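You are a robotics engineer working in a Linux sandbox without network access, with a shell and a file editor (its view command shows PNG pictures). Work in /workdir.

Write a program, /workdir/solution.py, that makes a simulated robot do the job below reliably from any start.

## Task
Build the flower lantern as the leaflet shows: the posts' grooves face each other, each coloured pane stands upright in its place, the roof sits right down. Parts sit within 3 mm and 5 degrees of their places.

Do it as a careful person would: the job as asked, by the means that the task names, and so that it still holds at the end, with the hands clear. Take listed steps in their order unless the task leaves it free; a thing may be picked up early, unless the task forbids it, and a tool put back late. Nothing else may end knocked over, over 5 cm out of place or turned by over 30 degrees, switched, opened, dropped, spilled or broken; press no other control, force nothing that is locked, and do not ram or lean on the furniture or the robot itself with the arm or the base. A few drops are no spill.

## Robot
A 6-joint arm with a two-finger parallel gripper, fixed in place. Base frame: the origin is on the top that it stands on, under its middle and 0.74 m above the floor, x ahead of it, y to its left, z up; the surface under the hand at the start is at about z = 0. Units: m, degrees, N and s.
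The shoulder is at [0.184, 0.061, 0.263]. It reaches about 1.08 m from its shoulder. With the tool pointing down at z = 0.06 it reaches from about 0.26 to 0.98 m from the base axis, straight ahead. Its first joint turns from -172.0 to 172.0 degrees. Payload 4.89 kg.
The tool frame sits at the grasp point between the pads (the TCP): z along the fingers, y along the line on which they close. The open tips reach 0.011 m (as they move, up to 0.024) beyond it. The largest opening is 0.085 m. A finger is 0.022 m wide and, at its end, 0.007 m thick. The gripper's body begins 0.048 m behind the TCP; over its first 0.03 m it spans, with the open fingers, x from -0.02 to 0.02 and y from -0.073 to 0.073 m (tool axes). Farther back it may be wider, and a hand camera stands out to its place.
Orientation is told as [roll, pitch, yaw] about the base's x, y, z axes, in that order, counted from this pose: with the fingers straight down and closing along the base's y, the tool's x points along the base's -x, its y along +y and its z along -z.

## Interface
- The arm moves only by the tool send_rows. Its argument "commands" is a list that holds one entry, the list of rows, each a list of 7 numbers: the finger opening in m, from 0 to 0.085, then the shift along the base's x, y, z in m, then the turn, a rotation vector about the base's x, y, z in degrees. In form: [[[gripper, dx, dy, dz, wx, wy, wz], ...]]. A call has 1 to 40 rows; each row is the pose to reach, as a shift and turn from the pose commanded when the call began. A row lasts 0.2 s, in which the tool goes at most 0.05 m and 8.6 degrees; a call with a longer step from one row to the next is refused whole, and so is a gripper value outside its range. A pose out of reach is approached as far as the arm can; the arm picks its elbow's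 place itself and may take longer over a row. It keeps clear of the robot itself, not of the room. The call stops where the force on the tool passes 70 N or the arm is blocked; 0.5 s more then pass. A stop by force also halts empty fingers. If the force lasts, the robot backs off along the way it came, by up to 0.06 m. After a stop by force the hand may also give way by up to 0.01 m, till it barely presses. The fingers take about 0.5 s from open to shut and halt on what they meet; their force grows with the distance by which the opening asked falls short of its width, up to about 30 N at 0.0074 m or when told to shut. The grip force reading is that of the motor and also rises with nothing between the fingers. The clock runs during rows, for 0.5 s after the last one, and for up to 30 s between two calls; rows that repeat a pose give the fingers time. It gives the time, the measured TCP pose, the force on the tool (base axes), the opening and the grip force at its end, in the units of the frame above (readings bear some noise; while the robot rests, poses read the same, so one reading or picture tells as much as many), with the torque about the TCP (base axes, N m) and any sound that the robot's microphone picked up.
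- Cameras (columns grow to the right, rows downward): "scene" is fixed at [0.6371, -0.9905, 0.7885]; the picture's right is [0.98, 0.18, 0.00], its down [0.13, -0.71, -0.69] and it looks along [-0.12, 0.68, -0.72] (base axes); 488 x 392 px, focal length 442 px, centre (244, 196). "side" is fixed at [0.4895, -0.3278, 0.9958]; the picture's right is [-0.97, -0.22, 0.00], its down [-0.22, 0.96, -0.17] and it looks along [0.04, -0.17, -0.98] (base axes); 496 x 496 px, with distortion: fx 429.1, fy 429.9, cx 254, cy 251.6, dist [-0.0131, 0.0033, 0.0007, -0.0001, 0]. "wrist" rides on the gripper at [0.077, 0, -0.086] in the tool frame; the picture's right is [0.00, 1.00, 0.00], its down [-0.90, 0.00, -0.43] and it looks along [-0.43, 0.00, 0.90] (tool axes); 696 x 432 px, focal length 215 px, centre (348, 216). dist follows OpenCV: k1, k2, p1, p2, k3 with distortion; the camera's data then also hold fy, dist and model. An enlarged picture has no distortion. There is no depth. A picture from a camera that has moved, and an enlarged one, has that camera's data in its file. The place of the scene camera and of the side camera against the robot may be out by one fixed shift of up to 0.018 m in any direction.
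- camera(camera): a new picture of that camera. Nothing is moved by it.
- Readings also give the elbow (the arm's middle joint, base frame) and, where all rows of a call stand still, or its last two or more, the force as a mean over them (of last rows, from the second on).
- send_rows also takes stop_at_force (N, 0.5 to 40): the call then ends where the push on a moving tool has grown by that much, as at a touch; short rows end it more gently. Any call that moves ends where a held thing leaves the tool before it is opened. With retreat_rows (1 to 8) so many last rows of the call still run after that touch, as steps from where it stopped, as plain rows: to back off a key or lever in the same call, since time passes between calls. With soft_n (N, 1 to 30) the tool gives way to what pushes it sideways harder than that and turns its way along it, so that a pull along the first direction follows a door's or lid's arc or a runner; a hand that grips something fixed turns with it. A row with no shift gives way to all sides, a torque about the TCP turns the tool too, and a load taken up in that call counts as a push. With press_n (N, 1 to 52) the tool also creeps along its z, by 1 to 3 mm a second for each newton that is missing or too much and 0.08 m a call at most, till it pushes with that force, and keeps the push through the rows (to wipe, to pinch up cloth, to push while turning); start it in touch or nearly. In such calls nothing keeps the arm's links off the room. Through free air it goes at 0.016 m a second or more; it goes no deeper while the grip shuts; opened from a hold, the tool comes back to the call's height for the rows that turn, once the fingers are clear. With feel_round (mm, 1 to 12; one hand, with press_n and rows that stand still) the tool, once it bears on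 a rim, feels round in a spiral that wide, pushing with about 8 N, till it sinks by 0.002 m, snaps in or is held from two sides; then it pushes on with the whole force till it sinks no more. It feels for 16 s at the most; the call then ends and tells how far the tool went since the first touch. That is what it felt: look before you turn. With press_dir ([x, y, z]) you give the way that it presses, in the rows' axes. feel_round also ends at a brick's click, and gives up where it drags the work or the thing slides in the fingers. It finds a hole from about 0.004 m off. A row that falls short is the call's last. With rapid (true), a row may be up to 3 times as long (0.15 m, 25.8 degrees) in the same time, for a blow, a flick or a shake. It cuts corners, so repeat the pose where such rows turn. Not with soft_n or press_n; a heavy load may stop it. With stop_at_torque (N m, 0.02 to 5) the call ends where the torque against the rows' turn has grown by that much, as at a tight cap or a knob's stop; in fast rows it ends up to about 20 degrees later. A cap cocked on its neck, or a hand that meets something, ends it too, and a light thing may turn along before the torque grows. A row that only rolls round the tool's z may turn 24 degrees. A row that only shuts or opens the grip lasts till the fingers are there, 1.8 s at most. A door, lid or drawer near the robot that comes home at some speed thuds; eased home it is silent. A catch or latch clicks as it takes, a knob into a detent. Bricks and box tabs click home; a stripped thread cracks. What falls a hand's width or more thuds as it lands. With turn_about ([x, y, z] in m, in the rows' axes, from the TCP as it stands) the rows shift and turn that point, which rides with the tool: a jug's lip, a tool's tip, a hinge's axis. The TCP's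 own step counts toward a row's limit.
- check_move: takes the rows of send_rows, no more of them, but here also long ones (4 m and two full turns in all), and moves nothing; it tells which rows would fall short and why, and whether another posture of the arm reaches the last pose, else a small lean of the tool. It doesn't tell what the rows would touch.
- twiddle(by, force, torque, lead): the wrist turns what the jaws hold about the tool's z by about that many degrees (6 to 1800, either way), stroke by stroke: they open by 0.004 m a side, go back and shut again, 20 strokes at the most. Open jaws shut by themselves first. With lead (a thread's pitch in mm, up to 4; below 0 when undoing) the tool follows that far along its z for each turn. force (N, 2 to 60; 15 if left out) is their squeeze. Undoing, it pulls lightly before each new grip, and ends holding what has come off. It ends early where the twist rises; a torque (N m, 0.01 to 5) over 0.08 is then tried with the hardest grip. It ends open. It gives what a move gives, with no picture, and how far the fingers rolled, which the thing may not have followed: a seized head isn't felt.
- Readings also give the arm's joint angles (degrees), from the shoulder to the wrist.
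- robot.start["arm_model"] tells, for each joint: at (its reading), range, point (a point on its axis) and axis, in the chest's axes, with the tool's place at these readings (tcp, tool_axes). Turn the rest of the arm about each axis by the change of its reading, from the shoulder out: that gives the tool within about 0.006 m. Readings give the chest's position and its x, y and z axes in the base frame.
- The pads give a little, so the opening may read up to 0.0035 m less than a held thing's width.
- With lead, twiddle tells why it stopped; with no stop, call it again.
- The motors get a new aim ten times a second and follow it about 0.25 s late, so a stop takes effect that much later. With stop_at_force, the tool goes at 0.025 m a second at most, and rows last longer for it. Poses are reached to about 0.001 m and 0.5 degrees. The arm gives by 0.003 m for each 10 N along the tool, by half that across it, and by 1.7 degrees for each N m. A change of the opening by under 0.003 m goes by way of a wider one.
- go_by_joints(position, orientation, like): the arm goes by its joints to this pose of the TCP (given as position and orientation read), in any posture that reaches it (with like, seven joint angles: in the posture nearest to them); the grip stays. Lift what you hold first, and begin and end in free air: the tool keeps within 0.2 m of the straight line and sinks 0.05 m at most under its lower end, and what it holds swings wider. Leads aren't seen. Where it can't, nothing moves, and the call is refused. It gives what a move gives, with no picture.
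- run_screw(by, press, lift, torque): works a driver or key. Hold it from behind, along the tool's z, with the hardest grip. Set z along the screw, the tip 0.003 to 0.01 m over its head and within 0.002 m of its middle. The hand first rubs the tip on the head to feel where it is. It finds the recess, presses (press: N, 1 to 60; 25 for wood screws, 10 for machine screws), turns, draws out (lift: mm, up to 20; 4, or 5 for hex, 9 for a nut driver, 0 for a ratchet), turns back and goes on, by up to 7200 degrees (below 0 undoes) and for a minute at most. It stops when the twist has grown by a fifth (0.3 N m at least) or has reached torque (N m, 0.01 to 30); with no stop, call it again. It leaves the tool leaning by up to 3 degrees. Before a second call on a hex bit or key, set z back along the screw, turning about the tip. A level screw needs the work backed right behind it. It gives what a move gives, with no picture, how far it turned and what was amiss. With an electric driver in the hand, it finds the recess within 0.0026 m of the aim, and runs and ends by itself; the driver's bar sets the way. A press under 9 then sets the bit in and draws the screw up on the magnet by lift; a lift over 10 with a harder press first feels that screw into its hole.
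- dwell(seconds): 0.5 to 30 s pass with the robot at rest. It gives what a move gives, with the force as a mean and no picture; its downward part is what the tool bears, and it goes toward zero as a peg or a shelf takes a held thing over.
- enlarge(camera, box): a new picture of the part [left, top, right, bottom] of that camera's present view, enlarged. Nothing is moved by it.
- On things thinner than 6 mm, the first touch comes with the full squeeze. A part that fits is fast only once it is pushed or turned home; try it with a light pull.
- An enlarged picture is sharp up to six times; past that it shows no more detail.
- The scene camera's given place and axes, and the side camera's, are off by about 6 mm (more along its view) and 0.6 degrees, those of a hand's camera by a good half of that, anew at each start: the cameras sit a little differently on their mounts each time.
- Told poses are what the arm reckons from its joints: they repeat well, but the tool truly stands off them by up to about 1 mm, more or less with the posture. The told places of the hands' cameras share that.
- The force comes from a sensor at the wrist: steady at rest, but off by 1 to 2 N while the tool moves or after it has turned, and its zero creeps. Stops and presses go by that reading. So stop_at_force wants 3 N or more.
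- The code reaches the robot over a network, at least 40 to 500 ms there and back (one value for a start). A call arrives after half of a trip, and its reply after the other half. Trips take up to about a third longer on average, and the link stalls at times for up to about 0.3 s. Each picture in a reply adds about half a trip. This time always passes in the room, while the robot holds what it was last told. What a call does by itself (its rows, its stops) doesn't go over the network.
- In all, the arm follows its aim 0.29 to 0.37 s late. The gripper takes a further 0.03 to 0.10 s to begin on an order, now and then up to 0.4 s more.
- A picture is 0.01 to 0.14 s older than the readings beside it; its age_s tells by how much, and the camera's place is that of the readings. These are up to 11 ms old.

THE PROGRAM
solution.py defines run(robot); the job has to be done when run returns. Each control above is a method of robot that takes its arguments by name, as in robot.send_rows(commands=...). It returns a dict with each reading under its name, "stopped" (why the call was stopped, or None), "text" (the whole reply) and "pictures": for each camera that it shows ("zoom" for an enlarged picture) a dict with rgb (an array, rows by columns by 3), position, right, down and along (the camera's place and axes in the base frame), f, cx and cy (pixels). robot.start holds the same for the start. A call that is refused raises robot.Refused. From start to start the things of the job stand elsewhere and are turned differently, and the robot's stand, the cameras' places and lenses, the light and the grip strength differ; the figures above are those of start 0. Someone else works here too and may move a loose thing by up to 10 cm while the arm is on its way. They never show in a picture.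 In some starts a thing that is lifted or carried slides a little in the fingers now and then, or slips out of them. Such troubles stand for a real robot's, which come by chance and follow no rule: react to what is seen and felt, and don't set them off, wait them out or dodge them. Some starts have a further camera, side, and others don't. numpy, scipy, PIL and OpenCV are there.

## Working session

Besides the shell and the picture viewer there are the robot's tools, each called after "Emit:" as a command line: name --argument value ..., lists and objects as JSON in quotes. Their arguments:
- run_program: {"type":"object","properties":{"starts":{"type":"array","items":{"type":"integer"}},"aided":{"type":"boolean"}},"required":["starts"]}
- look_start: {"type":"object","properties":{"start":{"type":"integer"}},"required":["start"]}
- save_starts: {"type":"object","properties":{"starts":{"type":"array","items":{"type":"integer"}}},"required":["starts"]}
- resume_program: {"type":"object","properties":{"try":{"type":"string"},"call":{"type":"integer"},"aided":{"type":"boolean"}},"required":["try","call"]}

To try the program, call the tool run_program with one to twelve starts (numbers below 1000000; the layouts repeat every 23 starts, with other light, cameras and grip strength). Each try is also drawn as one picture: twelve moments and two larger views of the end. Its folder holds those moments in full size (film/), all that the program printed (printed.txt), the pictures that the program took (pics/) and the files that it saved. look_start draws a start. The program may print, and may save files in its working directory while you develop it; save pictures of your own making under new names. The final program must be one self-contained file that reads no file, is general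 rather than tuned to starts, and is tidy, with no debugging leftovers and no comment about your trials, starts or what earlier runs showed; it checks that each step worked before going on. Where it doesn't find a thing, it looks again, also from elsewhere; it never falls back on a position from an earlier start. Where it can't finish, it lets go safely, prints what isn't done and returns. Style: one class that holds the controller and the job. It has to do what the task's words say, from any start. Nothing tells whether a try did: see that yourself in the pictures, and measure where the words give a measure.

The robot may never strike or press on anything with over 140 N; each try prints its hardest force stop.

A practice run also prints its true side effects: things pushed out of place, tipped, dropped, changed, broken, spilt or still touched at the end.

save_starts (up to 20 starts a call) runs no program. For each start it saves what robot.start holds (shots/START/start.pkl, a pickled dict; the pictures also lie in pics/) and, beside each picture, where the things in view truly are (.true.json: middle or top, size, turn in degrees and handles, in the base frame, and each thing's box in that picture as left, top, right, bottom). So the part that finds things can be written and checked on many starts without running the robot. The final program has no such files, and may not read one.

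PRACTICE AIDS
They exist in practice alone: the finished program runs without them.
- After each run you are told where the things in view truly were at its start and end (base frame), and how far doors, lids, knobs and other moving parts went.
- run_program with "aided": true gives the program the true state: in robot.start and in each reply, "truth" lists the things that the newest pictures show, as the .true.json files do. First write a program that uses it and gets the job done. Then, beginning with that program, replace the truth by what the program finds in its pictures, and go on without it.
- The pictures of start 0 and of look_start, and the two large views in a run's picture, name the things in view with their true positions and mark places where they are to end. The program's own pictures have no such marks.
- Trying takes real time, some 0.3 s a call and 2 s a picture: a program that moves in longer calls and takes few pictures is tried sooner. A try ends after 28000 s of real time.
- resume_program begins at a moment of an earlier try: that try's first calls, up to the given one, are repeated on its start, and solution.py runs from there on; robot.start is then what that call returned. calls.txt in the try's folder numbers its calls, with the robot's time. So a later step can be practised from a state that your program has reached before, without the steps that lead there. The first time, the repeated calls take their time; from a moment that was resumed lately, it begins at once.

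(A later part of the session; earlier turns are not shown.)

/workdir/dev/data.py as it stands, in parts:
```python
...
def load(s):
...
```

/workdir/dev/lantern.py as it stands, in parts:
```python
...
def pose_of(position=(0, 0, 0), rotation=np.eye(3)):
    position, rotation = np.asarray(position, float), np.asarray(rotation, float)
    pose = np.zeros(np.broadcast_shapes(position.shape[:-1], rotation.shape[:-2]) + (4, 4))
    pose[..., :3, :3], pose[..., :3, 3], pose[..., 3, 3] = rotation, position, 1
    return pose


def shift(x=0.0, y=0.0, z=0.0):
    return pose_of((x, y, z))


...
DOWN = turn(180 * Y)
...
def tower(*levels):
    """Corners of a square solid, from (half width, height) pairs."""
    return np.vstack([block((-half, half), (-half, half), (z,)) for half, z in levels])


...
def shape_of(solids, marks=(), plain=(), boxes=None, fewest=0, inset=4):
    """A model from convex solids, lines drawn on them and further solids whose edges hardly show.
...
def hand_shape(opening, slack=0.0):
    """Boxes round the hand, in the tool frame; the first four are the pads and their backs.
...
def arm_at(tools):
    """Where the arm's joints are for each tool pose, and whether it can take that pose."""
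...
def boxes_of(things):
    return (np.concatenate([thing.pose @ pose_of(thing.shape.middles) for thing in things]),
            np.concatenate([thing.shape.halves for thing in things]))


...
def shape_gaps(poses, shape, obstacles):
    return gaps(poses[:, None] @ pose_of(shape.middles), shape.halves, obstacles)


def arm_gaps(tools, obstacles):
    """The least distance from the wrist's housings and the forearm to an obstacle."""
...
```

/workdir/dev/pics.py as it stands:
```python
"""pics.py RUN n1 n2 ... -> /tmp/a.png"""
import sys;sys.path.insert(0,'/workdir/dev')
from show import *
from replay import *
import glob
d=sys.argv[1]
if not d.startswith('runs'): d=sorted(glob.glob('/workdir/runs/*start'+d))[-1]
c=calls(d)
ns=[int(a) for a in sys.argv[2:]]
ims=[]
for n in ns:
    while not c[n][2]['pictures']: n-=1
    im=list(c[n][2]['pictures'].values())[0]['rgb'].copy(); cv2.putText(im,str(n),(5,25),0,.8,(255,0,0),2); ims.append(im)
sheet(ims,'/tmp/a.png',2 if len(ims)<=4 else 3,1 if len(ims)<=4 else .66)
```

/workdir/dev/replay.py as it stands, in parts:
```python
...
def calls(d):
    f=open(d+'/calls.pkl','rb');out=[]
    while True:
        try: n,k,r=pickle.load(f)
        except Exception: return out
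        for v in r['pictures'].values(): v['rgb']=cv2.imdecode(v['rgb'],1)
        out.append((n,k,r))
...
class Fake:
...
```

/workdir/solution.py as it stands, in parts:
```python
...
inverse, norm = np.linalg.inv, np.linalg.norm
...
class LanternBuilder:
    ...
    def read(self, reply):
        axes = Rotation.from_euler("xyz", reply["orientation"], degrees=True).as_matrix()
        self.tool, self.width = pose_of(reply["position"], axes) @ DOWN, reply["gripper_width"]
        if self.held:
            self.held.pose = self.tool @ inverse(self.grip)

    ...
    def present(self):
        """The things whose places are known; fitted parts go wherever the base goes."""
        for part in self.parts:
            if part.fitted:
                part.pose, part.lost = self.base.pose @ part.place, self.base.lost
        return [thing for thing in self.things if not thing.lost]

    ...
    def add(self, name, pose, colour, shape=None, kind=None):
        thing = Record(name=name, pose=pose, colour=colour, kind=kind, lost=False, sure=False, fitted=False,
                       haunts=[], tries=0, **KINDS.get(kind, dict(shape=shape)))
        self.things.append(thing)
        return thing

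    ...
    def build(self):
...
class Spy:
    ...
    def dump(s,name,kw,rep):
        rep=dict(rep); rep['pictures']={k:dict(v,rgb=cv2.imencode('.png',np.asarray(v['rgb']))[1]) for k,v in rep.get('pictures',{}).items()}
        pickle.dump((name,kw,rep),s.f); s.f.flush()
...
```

View /tmp/a.png

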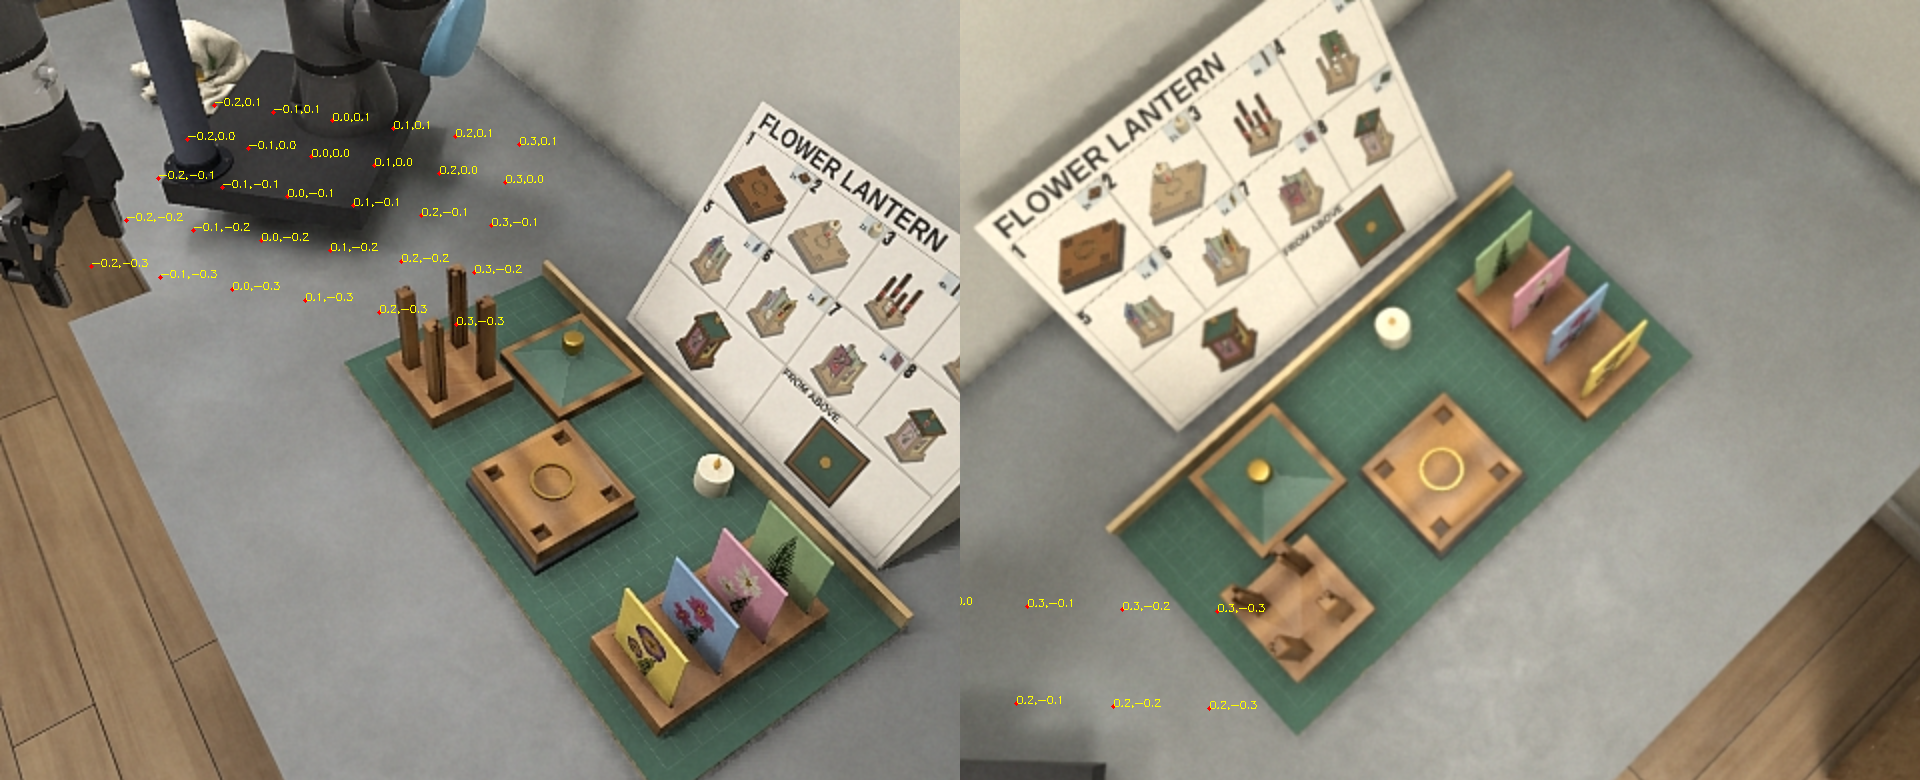

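```bash
cd /workdir && ./p - <<'E'
from lantern import *
t=pose_of([0.1707, -0.3393, 0.3134],Rotation.from_euler('xyz',[-18.5,-9,46.6],degrees=True).as_matrix())@DOWN
a=arm_at(t);print(a)
for h in (30,50,60,70):
    m=Record(pose=shift(-.11,-.11),shape=shape_of([tower((h,0),(h,1200))]))
    print(h,arm_gaps(t[None],boxes_of([m])),shape_gaps(t[None],hand_shape(.085),boxes_of([m])).min())
E
cut -c1-180 runs/014_start323/log.txt | grep -v "still_there\|check_hold" | sed -n '17,200p' | head -70
```

```text
namespace(able=np.True_, span=array(0.33339288), heading=np.float64(-109.72918127168892), side=array([ 0.94129874, -0.33757471,  0.        ]), link=array([0.33756089, 0.94126018, 0.00905047]), wrist=array([ 0.09024098, -0.31262474,  0.54006887]), end=array([-0.00213697, -0.17326371,  0.54097392]), elbow=array([0.12584803, 0.18361171, 0.64059208]))
30 [0.01952136] 0.04
50 [-0.00605611] 0.04
60 [-0.01884484] 0.04
70 [-0.03163357] 0.04
#29 plan candle cost 1.1 w 0.038 rooms [10.  4.] pick [  0.   0. -70.] to base [ 0.  0. 15.] [0. 0. 0.] lean 0 
#37 pick candle w 0.0372 grip [ -0.   -0.  -16.9] [ 0.  0. 25.] 
   #38 None ['heard: thud'] [0.4194, -0.6296, 0.1276] 74.5
#38 DROP candle 4 11 [  41.5 -147.5  110.1] [-0.  -0.1  0.2]
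candle: dropped
#48 guesses candle 1 [  43.2 -252.    14.3] [-0.1 -0.  89. ] 
#54 recognise candle True [  43.5 -251.9   14.3] [ 0.  -0.1  0. ] [0.79] 
#54 plan candle cost 1.1 w 0.038 rooms [10.  4.] pick [ -0.   0. -70.] to base [ 0.  0. 15.] [0. 0. 0.] lean 0 
#62 pick candle w 0.0376 grip [ -0.   -0.  -16.9] [ 0.  0. 25.] 
   #74 stopped in row 3: the force on the tool changed by as much a [] [0.4554, -0.5346, 0.0759] 134.9
#76 put candle off [ 0.5  0.2 -0.2] [ 0.1  0.2 -0.1] 
#80 sits_right candle True [0.83 0.83] off [ 0.4 -0.1 -0.8] [-0.   0.  -0.3] base [ -0.4 -55.1  43.2] [ 0.  -0.1 -0. ] 
#80 plan post cost 0.1 w 0.016 rooms [10. 10.] pick [ -0.  -0. -46.] to base [ 43.  -43.   51.5] [ 0.  0. 90.] lean 0 
#88 pick post w 0.0160 grip [  0.   -0.  -56.1] [ 0.  0. 90.] 
#89 DROP post 18 18 [ 42.7 -98.4 150. ] [-0.6 -0.  90. ]
post: dropped
#99 guesses post 2 [ 42.5 -98.   94.3] [-0.1 -0.  89.3] | [ 42.5 -98.   94.3] [-0.1 -0.  89.3] 
#105 recognise post True [ 42.6 -97.9  94. ] [-0.1 -0.  89.7] [0.74 0.74 0.63 0.55 0.66] 
#105 plan post cost 0.0 w 0.016 rooms [10. 10.] pick [ -0.   0. -45.] to base [ 43.  -43.   51.5] [ 0.  0. 90.] lean 0 
#113 pick post w 0.0160 grip [  0.   -0.  -56.1] [ 0.  0. 90.] 
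   #126 stopped in row 5: the force on the tool changed by as much a [] [0.4551, -0.5962, 0.151] 221.0
#128 put post off [-0.   0.  -0.5] [-0.1 -0.1  0.2] 
#132 sits_right post True [0.68 0.68] off [ 0.3 -0.1 -0.2] [-0.  -0.   0.6] base [ -0.3 -55.1  43.1] [ 0.  -0.1 -0. ] 
#132 plan post cost 0.0 w 0.016 rooms [10. 10.] pick [  0.  -0. -46.] to base [43.  43.  51.5] [  0.   0. 180.] lean 0 
#140 pick post w 0.0160 grip [  0.   -0.  -56.1] [  0.   0. 180.] 
   #141 None ['heard: thud'] [0.4699, -0.4925, 0.2411] 247.1
#141 DROP post 6 12 [-20.1 -15.1 184.4] [  0.2  -0.2 180. ]
post: dropped
#151 guesses post 0  
#159 guesses post 4 [-85.7 -43.1  41. ] [ -67.8    2.  -100. ] | [-85.8 -43.1  40.9] [-67.8   2.  -99.9] 
#165 recognise post True [-85.2 -42.5  41. ] [-67.7   3.7 -99.3] [0.74 0.74 0.65 0.51 0.59 0.59 0.51 0.65 0.74] 
#165 plan post cost 5.2 w 0.016 rooms [10. 10.] pick [ 20.  10. -54.] to base [43.  43.  51.5] [  0.   0. 180.] lean 45 
#173 pick post w 0.0160 grip [  9.7  -0.  -16.7] [-45.   0. -90.] 
   #184 stopped in row 6: the force on the tool changed by as much a [] [0.5292, -0.5221, 0.1137] 317.9
#190 put post off [ 0.2  0.  -3.6] [-1.2  0.  -0.3] 
#194 sits_right post True [0.64 0.64] off [ 0.  -0.1 -0.3] [-0.   0.  -0.3] base [ -0.3 -55.   42.9] [ 0.  -0.1  0.2] 
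#194 plan post cost 0.1 w 0.016 rooms [10. 10.] pick [  0.  -0. -46.] to base [-43.  -43.   51.5] [0. 0. 0.] lean 0 
#202 pick post w 0.0160 grip [ -0.    0.  -56.1] [0. 0. 0.] 
#203 DROP post 7 9 [-43.1 -96.9 150.5] [ 0.  -0.1 -0.1]
post: dropped
#213 guesses post 1 [ -24.3 -210.7    8. ] [ -90.     0.1 -107.8] 
#220 recognise post True [ -24.3 -210.5    7.8] [ -90.     0.1 -107.8] [0.74 0.74 0.67 0.52 0.58 0.58 0.52 0.67 0.74] 
#220 plan post cost 7.4 w 0.016 rooms [10. 10.] pick [ 40.  21. -63.] to base [-43.  -43.   51.5] [0. 0. 0.] lean 45 
#228 pick post w 0.0160 grip [  0.5  -0.  -25.8] [-45.   0. -90.] 
   #240 stopped in row 4: the force on the tool changed by as much a [] [0.3852, -0.5443, 0.1277] 419.9
#245 put post off [ 0.2  3.4 -0.5] [-2.5  0.   0.1] 
#249 sits_right post True [0.64 0.64] off [-0.2 -0.1  0.3] [-0.   0.  -0.7] base [ -0.5 -54.4  42.5] [ 0.  -0.1  0.1] 
#249 plan post cost 0.0 w 0.016 rooms [10. 10.] pick [ -0.   0. -46.] to base [-43.   43.   51.5] [  0.   0. -90.] lean 0 
#257 pick post w 0.0160 grip [ -0.   -0.  -56.1] [ -0.   0. -90.] 
#258 DROP post 9 11 [-43.5 -11.  149.9] [ -0.2   0.1 -90.1]
post: dropped
#268 guesses post 1 [-43.5 -11.8  93.9] [  0.1   0.  -90.3] 
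#274 recognise post True [-43.3 -11.9  94.2] [  0.1   0.  -90.7] [0.73 0.73 0.63 0.55 0.65] 
#274 plan post cost 0.0 w 0.016 rooms [10. 10.] pick [  0.   0. -46.] to base [-43.   43.   51.5] [  0.   0. -90.] lean 0 
#282 pick post w 0.0160 grip [ -0.   -0.  -56.1] [ -0.   0. -90.] 
   #293 stopped in row 6: the force on the tool changed by as much a [] [0.456, -0.4741, 0.1642] 503.5
   #304 stopped in row 7: the force on the tool changed by as much a [] [0.4542, -0.4749, 0.1644] 515.4
   #317 stopped in row 5: the force on the tool changed by as much a [] [0.4558, -0.4731, 0.1518] 529.9
#319 put post off [-0.6 -0.2  0.5] [ 0.2 -0.4 -0.1] (3s)
#323 sits_right post True [0.69 0.69] off [-0.1  0.1 -0. ] [-0.   0.  -0.6] base [ -0.2 -54.7  42.4] [ 0.  -0.1  0.1] 
#323 plan green pane cost 0.0 w 0.003 rooms [10. 10.] pick [  0.   0. -45.] to base [ 0.  43.  54.5] [0. 0. 0.] lean 0 
#331 pick green pane w 0.0027 grip [ -0.   0. -45.] [0. 0. 0.] 
   #343 stopped in row 28: the force on the tool changed by as much  [] [0.4852, -0.5045, 0.1487] 573.2
   #347 stopped in row 2: the force on the tool changed by as much a [] [0.4852, -0.5047, 0.1487] 576.1
#349 put green pane off [-0.1 -0.4  2.9] [ 0.2 -0.1  0.1] 
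#353 sits_right green pane True [0.79 0.78] off [ 0.  -0.4  0.2] [ 0.  -0.   0.1] base [ -0.2 -54.6  42.4] [ 0.  -0.1 -0. ] 
#353 sits_right candle True [0.41 0.41] off [-0.1  0.1 -0.1] [ 0.  0. -0.] base [ -0.2 -54.6  42.4] [ 0.  -0.1 -0. ] 
#353 plan blue pane cost 0.5 w 0.003 rooms [10. 10.] pick [  0.   0. -45.] to base [-43.    0.   54.5] [  0.   0. -90.] lean 0 
#361 pick blue pane w 0.0027 grip [ -0.   0. -45.] [0. 0. 0.] 
   #374 stopped in row 5: the force on the tool changed by as much a [] [0.4248, -0.5044, 0.1554] 621.6
```

```bash
cd /workdir && cut -c1-190 runs/014_start323/log.txt | grep -v "still_there" | sed -n '/^#361/,$p' | head -60
```

```text
#361 pick blue pane w 0.0027 grip [ -0.   0. -45.] [0. 0. 0.] 
#365 check_hold 0.68 0.89 grip [  0.3  -0.1 -58.2] [-0.  -0.4  0. ] off [ -0.5  -0.2 145.6] [ 0.2 -0.   0.2] 
#370 check_hold 0.66 0.85 grip [  0.3   0.3 -57.9] [ 0.  -0.4  0.1] off [  0.    0.4 130. ] [-0.3  0.2 -0.2] 
   #374 stopped in row 5: the force on the tool changed by as much a [] [0.4248, -0.5044, 0.1554] 621.6
#376 put blue pane off [-0.1  0.3 -0.1] [-0.2  0.2 -0.2] 
#380 sits_right blue pane True [0.68 0.68] off [0.  0.6 0.1] [ -0.   -0.  179.6] base [ -0.3 -54.8  42.5] [ 0.  -0.1  0.1] 
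#380 plan yellow pane cost 0.5 w 0.003 rooms [10. 10.] pick [  0.   0. -45.] to base [43.   0.  54.5] [  0.   0. -90.] lean 0 
#388 pick yellow pane w 0.0027 grip [ -0.   0. -45.] [0. 0. 0.] 
#392 check_hold 0.65 0.88 grip [ -0.4   0.3 -47.6] [-0.  -0.2  0.1] off [ -0.6  -0.5 155.7] [-0.   0.   0.5] 
#397 check_hold 0.63 0.86 grip [ -0.2  -0.2 -48.7] [-0.  -0.   0.2] off [  0.    0.4 129.4] [-0.   0.2  0.1] 
   #401 stopped in row 5: the force on the tool changed by as much a [] [0.4853, -0.5658, 0.1461] 669.6
#403 put yellow pane off [ 0.5  0.3 -0.3] [-0.   0.2  0.1] 
#407 sits_right yellow pane True [0.87 0.87] off [-0.   0.1 -0.5] [ 0.  0. -0.] base [ -0.6 -55.   42.5] [ 0.  -0.1 -0. ] 
#407 sits_right candle True [0.39 0.39] off [-0.2  0.1 -0.2] [ 0.  0. -0.] base [ -0.6 -55.   42.5] [ 0.  -0.1 -0. ] 
#407 plan pink pane cost 0.0 w 0.003 rooms [10. 10.] pick [  0.   0. -45.] to base [ -0.  -43.   54.5] [ 0.  0. -0.] lean 0 
#415 pick pink pane w 0.0027 grip [ -0.   0. -45.] [0. 0. 0.] 
#419 check_hold 0.59 0.87 grip [  0.7   0.4 -51.7] [-0.1  0.1  0. ] off [  0.3   0.4 152.2] [0.  0.2 0.2] 
#424 check_hold 0.60 0.85 grip [  0.6   0.6 -50.4] [-0.1 -0.1  0.1] off [ -0.5   0.6 131.2] [0.  0.  0.1] 
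   #428 stopped in row 5: the force on the tool changed by as much a [] [0.4242, -0.5646, 0.1475] 716.7
#430 put pink pane off [-0.2  0.1 -0.3] [0.  0.  0.1] 
#434 sits_right pink pane True [0.78 0.78] off [0.  0.2 0.8] [ -0.  -0. 180.] base [ -0.2 -54.5  42.4] [ 0.  -0.1  0.1] 
#434 sits_right candle False [0.04 0.04] off [ 0.2 -0.7 -0. ] [ 0.  0. -0.] base [ -0.2 -54.5  42.4] [ 0.  -0.1  0.1] 
#434 sits_right post False [0.22 0.22] off [-0.   0.1  0.1] [ 0. -0.  0.] base [ -0.2 -54.5  42.4] [ 0.  -0.1  0.1] 
#434 sits_right post False [0.26 0.26] off [ 0.  -0.1  0.1] [-0.  -0.  -0.1] base [ -0.2 -54.5  42.4] [ 0.  -0.1  0.1] 
#434 sits_right blue pane False [0.3 0.3] off [0. 0. 0.] [ 0.  -0.  -0.2] base [ -0.2 -54.5  42.4] [ 0.  -0.1  0.1] 
#440 sits_right post False [0.3  0.29] off [-0.5 -0.1  0.1] [-0. -0. -0.] base [ -0.1 -54.5  42.5] [ 0.  -0.1  0.1] 
#440 sits_right post False [0.26 0.26] off [-0.1 -0.3  0. ] [ 0. -0. -0.] base [ -0.1 -54.5  42.5] [ 0.  -0.1  0.1] 
#440 sits_right blue pane False [0.23 0.22] off [-0.  -0.1  0.3] [ 0.  -0.  -0.2] base [ -0.1 -54.5  42.5] [ 0.  -0.1  0.1] 
#446 recognise post True [-44.8 -97.7  94. ] [-0.1 -1.7 -0.4] [0.64 0.64 0.59 0.51 0.56] 
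#446 plan post cost 6.5 w 0.016 rooms [6.56 4.82] pick [-23. -22. -45.] to base [-43.  -43.   51.5] [0. 0. 0.] lean 30 
#454 pick post w 0.0160 grip [-23.4   0.  -80.2] [ 0. 30.  0.] 
#458 check_hold 0.68 0.75 grip [-23.7   0.4 -80.2] [-0.2 30.1  0.3] off [-0.5  0.8 56.1] [-0.2 -0.   0.2] 
#463 check_hold 0.64 0.74 grip [-23.6   0.1 -80.1] [-0.2 30.1  0.2] off [-0.4 -0.4 27.4] [-0.2 -0.   0.2] 
   #467 stopped in row 5: the force on the tool changed by as much a [] [0.3803, -0.522, 0.1758] 770.9
#469 put post off [-0.  -1.   0.5] [-0.  -0.1  0.2] 
#473 sits_right post True [0.59 0.59] off [-0.3  0.3  0.4] [ 0.  -0.  -0.1] base [  0.  -54.7  42.1] [ 0.  -0.1  0.2] 
#473 sits_right candle False [0.03 0.03] off [ 0.1 -0.7 -0. ] [ 0. -0. -0.] base [  0.  -54.7  42.1] [ 0.  -0.1  0.2] 
#485 recognise post True [-43.2 -11.5  94. ] [  0.1   0.  -90.3] [0.71 0.71 0.63 0.56 0.64] 
#485 plan post cost 6.8 w 0.016 rooms [4.97 4.74] pick [-21. -21. -45.] to base [-43.   43.   51.5] [  0.   0. -90.] lean 30 
#493 pick post w 0.0160 grip [-23.4   0.  -80.2] [-30.   0. -90.] 
   #494 stopped in row 11: the held thing left the tool; the command [] [0.4417, -0.4594, 0.2376] 811.3
post: it slipped out of the fingers
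#504 guesses post 0  
#512 guesses post 3 [113.8 231.9  50.3] [140.8  42.2  49. ] | [114.2 236.9  39.8] [  51.5  -48.7 -139. ] 
#518 recognise post False [114.6 232.8  52.3] [-50.3 -29.9 -13.6] [0.27 0.27 0.22 0.22 0.27 0.24 0.2  0.21 0.28] 
#524 recognise post False [114.4 239.4  37.8] [-118.2   31.4  175.6] [0.36 0.37 0.38 0.39 0.38 0.38 0.39 0.38 0.35] 
   #525 None ['out of reach, approached as far as the arm can: row 18 (row 18: the arm would me'] [0.1756, -0.3316, 0.313] 861.7
post: the arm was stopped on its way
   #527 None ['out of reach, approached as far as the arm can: row 3 (row 3: the arm would meet'] [0.1739, -0.3306, 0.3189] 864.5
#535 guesses post 0  
#543 guesses post 4 [113.3 231.2  51.5] [141.6  40.4  49.6] | [112.1 237.   41. ] [127.9  48.7  42.3] 
#549 recognise post False [111.2 230.7  52.6] [-128.7   20.3  175.9] [0.38 0.36 0.28 0.27 0.36 0.36 0.27 0.27 0.35] 
#556 recognise post True [114.7 235.2  37.7] [-49.3  47.   46.3] [0.37 0.41 0.37 0.38 0.43 0.43 0.38 0.37 0.41] 
#556 plan None 
#556 plan None 
SKIP post there is no way to move the post
#563 recognise roof True [-140.6   72.    24. ] [-0.1 -0.  90.1] [0.71] 
#563 plan roof cost 0.0 w 0.025 rooms [10. 10.] pick [  0.   0. -45.] to base [  0.   0. 124.] [ 0.  0. 90.] lean 0 
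#571 pick roof w 0.0248 grip [ -0.   -0.  -48.2] [ 0.  0. 90.] 
   #572 None ['heard: thud'] [0.4504, -0.4401, 0.2673] 946.5
```

```bash
cd /workdir && python dev/pics.py 323 432 434 436 438 440 471 473 498 510
```

```text
(no output)
```

View /tmp/a.png

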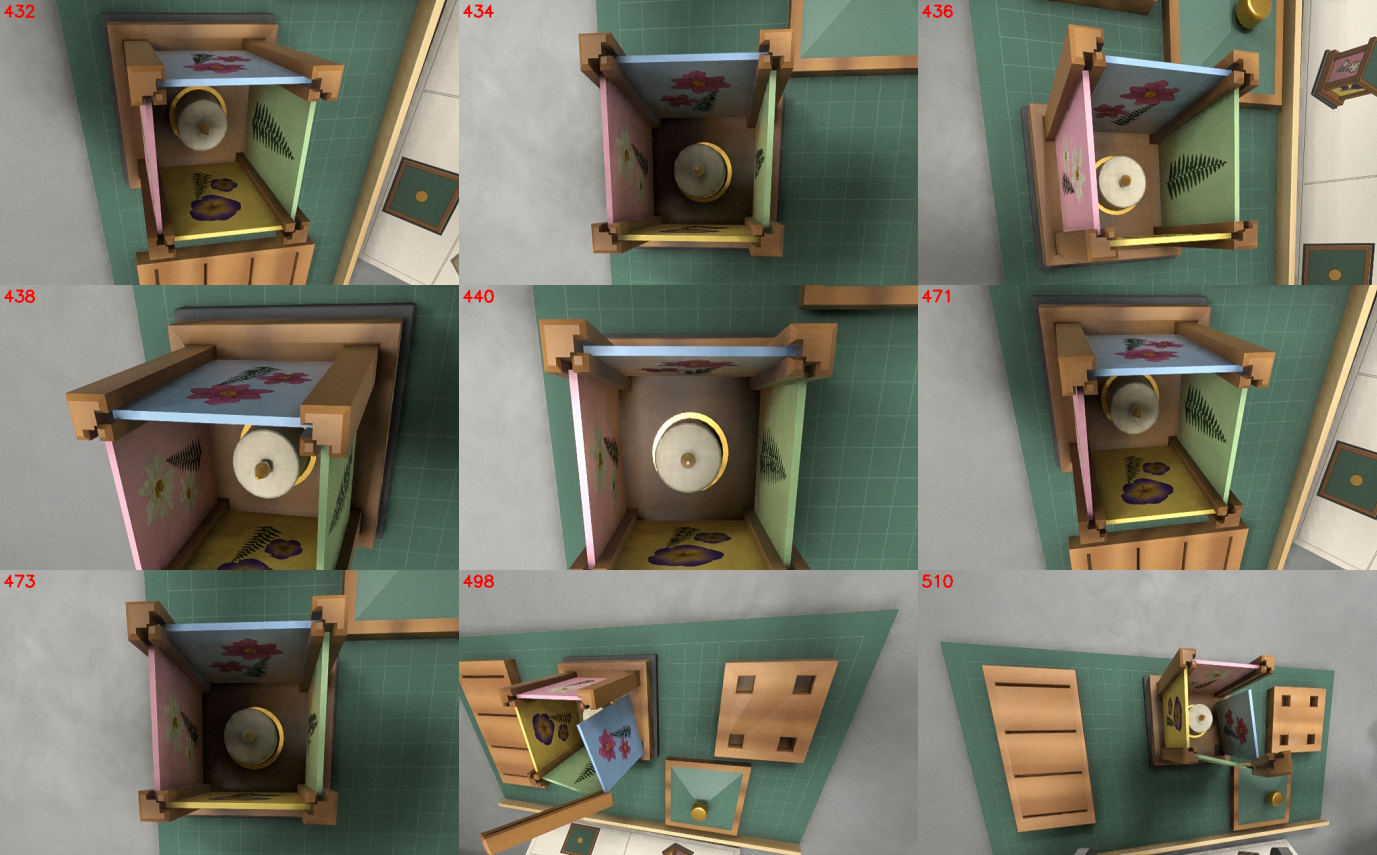

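```bash
cd /workdir && cat dev/holds.py; cat > dev/recheck.py <<'E'
import sys,glob,io,contextlib
from replay import *
def go(d):
    G={};src=open(d+'/solution.py').read()
    exec(src,G);B=G['LanternBuilder'];job=B(Fake(d));
    for f in G['SETUP']: f(job)
    f0=B.sits_right;seen=set();rows=[]
    def sr(s,part,views,leeway):
        if id(views) not in seen and part.kind!='roof':
            seen.add(id(views));keep.append(views)
            for p in s.parts[:-1]:
                if p is part: continue
                seat=s.base.pose@p.place
                t=G['Record'](pose=seat,shape=p.shape,colour=p.colour)
                others=G['without'](s.present(),p)
                n=sum(len(G['outline'](v,t,[t,*others])[0]) for v in views)
                spread = G['doubt'](0.2, 1.5, 2, 2, 0.5, 2) if p.kind == "pane" else G['doubt'](1.5, 1.5, 2, 2, 2, 2)
                sup=G['fit'](views,[t],[G['freedom']([t],spread*.5)],[t,*others])
                col=G['colour_share'](views,t,others)
                rows.append((p.kind,p.fitted,n,sup,col,np.linalg.norm((t.pose-seat)[:3,3])*1e3,np.linalg.norm(G['turn_between'](seat,t.pose)),s.robot.n))
        return f0(s,part,views,leeway)
    keep=[];B.sits_right=sr
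    try:
        with contextlib.redirect_stdout(io.StringIO()): job.build()
    except End as e: pass
    return rows
import multiprocessing,pickle
ds=sorted(glob.glob('/workdir/runs/01[34]*'))
R=multiprocessing.Pool(2).map(go,ds,1)
pickle.dump(dict(zip(ds,R)),open('/tmp/recheck.pkl','wb'))
E
OMP_NUM_THREADS=1 OPENBLAS_NUM_THREADS=1 timeout 570 ./p dev/recheck.py; ./p - <<'E'
import pickle,numpy as np
np.set_printoptions(precision=2,suppress=True)
R=pickle.load(open('/tmp/recheck.pkl','rb'));rows=sum(R.values(),[])
for k in ('candle','post','pane'):
    for f in (True,False):
        a=np.array([r[2:7] for r in rows if r[0]==k and r[1]==f and r[2]>50])
        if len(a): print(k,f,len(a));print(np.percentile(a,[0,2,10,50,90,98,100],axis=0).T)
E
```

```text
"""collect check_hold situations from recorded runs, using the solution.py stored with each run"""
import sys,glob;sys.path.insert(0,'/workdir/dev')
from show import *
import replay as RP, io, contextlib
def run_stored(d,hook):
    G={}
    exec(open(d+'/solution.py').read(),G)
    hook(G)
    job=G['LanternBuilder'](RP.Fake(d))
    for f in G['SETUP']: f(job)
    try:
        with contextlib.redirect_stdout(io.StringIO()): job.build()
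    except RP.End as e: pass
    return job,G
if __name__=='__main__':
    out=[]
    for d in sys.argv[2:]:
        def hook(G):
            B=G['LanternBuilder'];f=B.check_hold;cnt={}
            def g(s,plan,*a):
                n=s.robot.n;r=f(s,plan,*a);cnt[id(s.held)]=cnt.get(id(s.held),0)+1
                if cnt[id(s.held)]>6: raise RP.End()
                vs=[view_of(s.robot.c[k][2]['pictures']['zoom'],s.mount,[Record(pose=s.tool,shape=hand_shape(s.width))]) for k in range(n+1,s.robot.n+1)]
                for v in vs: v.rgb=np.uint8(v.rgb.clip(0,255).round())
                out.append(dict(tag=d[-3:]+'#%d'%s.robot.n,views=vs,tool=s.tool,grip=plan.grip,kind=s.held.kind,things=[(t.kind,t.pose) for t in s.present() if t.kind and t is not s.held]))
                return r
            B.check_hold=g
        run_stored(d,hook)
    pickle.dump(out,open(sys.argv[1],'wb'));print(len(out))
candle True 53
[[180.   180.   187.   193.   195.   195.   256.  ]
 [  0.51   0.61   0.64   0.74   0.84   0.86   0.86]
 [  0.01   0.03   0.3    0.97   0.98   0.98   0.99]
 [  0.13   0.14   0.2    0.67   1.25   1.34   1.6 ]
 [  0.07   0.1    0.18   0.5    1.     1.45   1.57]]
post True 188
[[153.   179.22 198.4  252.   291.   315.78 395.  ]
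 [  0.42   0.49   0.54   0.63   0.69   0.7    0.74]
 [  0.66   0.71   0.8    0.87   0.96   0.96   0.98]
 [  0.04   0.07   0.16   0.37   0.74   1.11   1.71]
 [  0.06   0.12   0.18   0.39   0.84   1.13   1.88]]
post False 78
[[148.   149.62 174.1  238.5  291.6  320.52 360.  ]
 [  0.03   0.03   0.05   0.09   0.14   0.62   0.66]
 [  0.22   0.23   0.26   0.45   0.76   0.84   0.89]
 [  0.19   0.22   0.36   0.74   1.3    1.61   1.62]
 [  0.08   0.19   0.35   0.8    1.7    2.02   2.22]]
pane True 67
[[ 59.    61.    62.    65.   101.4  104.36 108.  ]
 [  0.6    0.66   0.7    0.79   0.86   0.88   0.89]
 [  0.3    0.33   0.37   0.52   0.71   0.77   0.78]
 [  0.03   0.07   0.17   0.43   1.02   1.5    1.58]
 [  0.03   0.06   0.11   0.24   0.43   0.71   1.22]]
pane False 190
[[ 58.    58.78  59.   100.   159.   180.   180.  ]
 [  0.02   0.03   0.05   0.14   0.27   0.35   0.78]
 [  0.     0.     0.     0.     0.     0.04   0.41]
 [  0.03   0.08   0.16   0.64   1.58   2.42   2.97]
 [  0.02   0.1    0.2    0.71   1.82   2.14   2.6 ]]
```

```bash
cd /workdir && cut -c1-170 runs/014_start326/log.txt | sed -n '/DROP roof/,$p' | head -14; echo; cut -c1-200 runs/014_start322/log.txt | grep -B22 SKIP | head -40
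```

```text
#482 DROP roof 8 13 [-23.6 -34.1 218.8] [ 0.2 -0.4 90.2]
roof: dropped
#492 guesses roof 4 [-183.    75.5   62.7] [-13.6  27.2 114.1] | [-182.9   75.5   62.7] [-27.9 -12.1  30.5] 
#498 recognise roof True [-183.2   75.9   62.9] [-13.7  27.6 114.1] [0.4] 
#498 plan roof cost 1.5 w 0.025 rooms [10. 10.] pick [-29.   0. -18.] to base [  0.   0. 124.] [ 0.  0. 90.] lean 4 
#500 still_there roof [-182.8   75.9   62.7] [-13.7  27.6 114.1] [0.43 0.42] 
#502 still_there roof [-182.8   76.    62.6] [-13.7  27.6 114.1] [0.42 0.42] 
roof: the fingers missed it
#513 recognise roof True [-183.2   75.8   62.7] [-13.6  27.6 114.1] [0.42] 
#513 plan roof cost 1.5 w 0.025 rooms [10. 10.] pick [-29.   0. -18.] to base [  0.   0. 124.] [ 0.  0. 90.] lean 4 
#515 still_there roof [-182.8   75.8   62.6] [-13.5  27.6 114.2] [0.43 0.43] 
#517 still_there roof [-182.9   75.8   62.5] [-13.6  27.6 114.1] [0.43 0.41] 
roof: the fingers missed it
#528 recognise roof True [-183.2   75.9   62.9] [-13.6  27.6 114.1] [0.4] 

#113 pick post w 0.0160 grip [  0.   -0.  -56.1] [ 0.  0. 90.] 
#117 check_hold 0.87 0.81 grip [ -0.2  -0.4 -56.6] [ 0.  0. 90.] off [-0.3  1.  55.9] [-0.1  0.1 -0.4] 
#122 check_hold 0.87 0.76 grip [ -0.2  -0.5 -56.3] [ 0.1  0.  90. ] off [-0.3 -0.2 27.7] [-0.   0.1 -0.4] 
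   #126 stopped in row 5: the force on the tool changed by as much a [] [0.5622, -0.4892, 0.1511] 204.7
#128 put post off [ 0.2  0.2 -0.6] [-0.   0.1 -0.4] 
#132 sits_right post True [0.68 0.68] off [-0.1  0.3 -0.4] [0.  0.  0.1] base [ -0.4 -55.   43.1] [-0.   0.  -0.1] 
#132 plan post cost 0.0 w 0.016 rooms [10. 10.] pick [  0.   0. -45.] to base [43.  43.  51.5] [  0.   0. 180.] lean 0 
#134 still_there post [-175.7  -25.1   79.4] [  0.   -0.  179.8] [0.72 0.72] 
#136 still_there post [-175.7  -25.1   79.4] [  0.   -0.  179.7] [0.75 0.75] 
#140 pick post w 0.0160 grip [  0.   -0.  -56.1] [  0.   0. 180.] 
#141 DROP post 8 12 [ 42.7 -11.6 184. ] [  0.2  -0.1 179.8]
post: dropped
#151 guesses post 0  
#159 guesses post 0  
#167 guesses post 3 [-24.2 -17.2 130.4] [ -3.6   6.8 177.3] | [-20.6 -15.3 126. ] [ -5.2   9.9 178.3] 
#173 recognise post False [-21.4 -15.5 128.3] [ -1.9   2.3 177.9] [0.3  0.31 0.24 0.18 0.25] 
#179 recognise post False [-23.4 -16.7 119.3] [ -2.2   2.8 178.2] [0.34 0.35 0.29 0.22 0.29] 
#187 guesses post 0  
#195 guesses post 0  
#203 guesses post 0  
#211 guesses post 1 [-73.4 299.8  96.3] [  89.8  -35.7 -172. ] 
#217 recognise post False [-74.3 296.7  95.3] [-78.5  37.1  13.6] [0.05 0.07 0.03 0.07 0.07 0.03 0.03 0.03 0.03] 
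SKIP post the post is nowhere to be seen
```

```bash
cd /workdir && python dev/pics.py 326 494 496 498 502 && cp /tmp/a.png /tmp/b.png; python dev/pics.py 322 145 149 153 157 169 171; ./p - <<'E'
import cv2,numpy as np
a,b=cv2.imread('/tmp/a.png'),cv2.imread('/tmp/b.png')
b=cv2.resize(b,None,fx=.5,fy=.5);b=np.hstack([b[:b.shape[0]//2],b[b.shape[0]//2:][:b.shape[0]//2]])
w=min(a.shape[1],b.shape[1]);cv2.imwrite('/tmp/a.png',np.vstack([a[:,:w],b[:,:w]]))
from replay import *
c=calls('runs/014_start326')
for n in range(503,507): print(c[n][2]['gripper_width'],c[n][2]['position'])
E
```

```text
0.0468 [0.4882, -0.2162, 0.1106]
0.0468 [0.4877, -0.2186, 0.1048]
0.0 [0.4877, -0.2187, 0.1047]
0.008 [0.4877, -0.2187, 0.1046]
```

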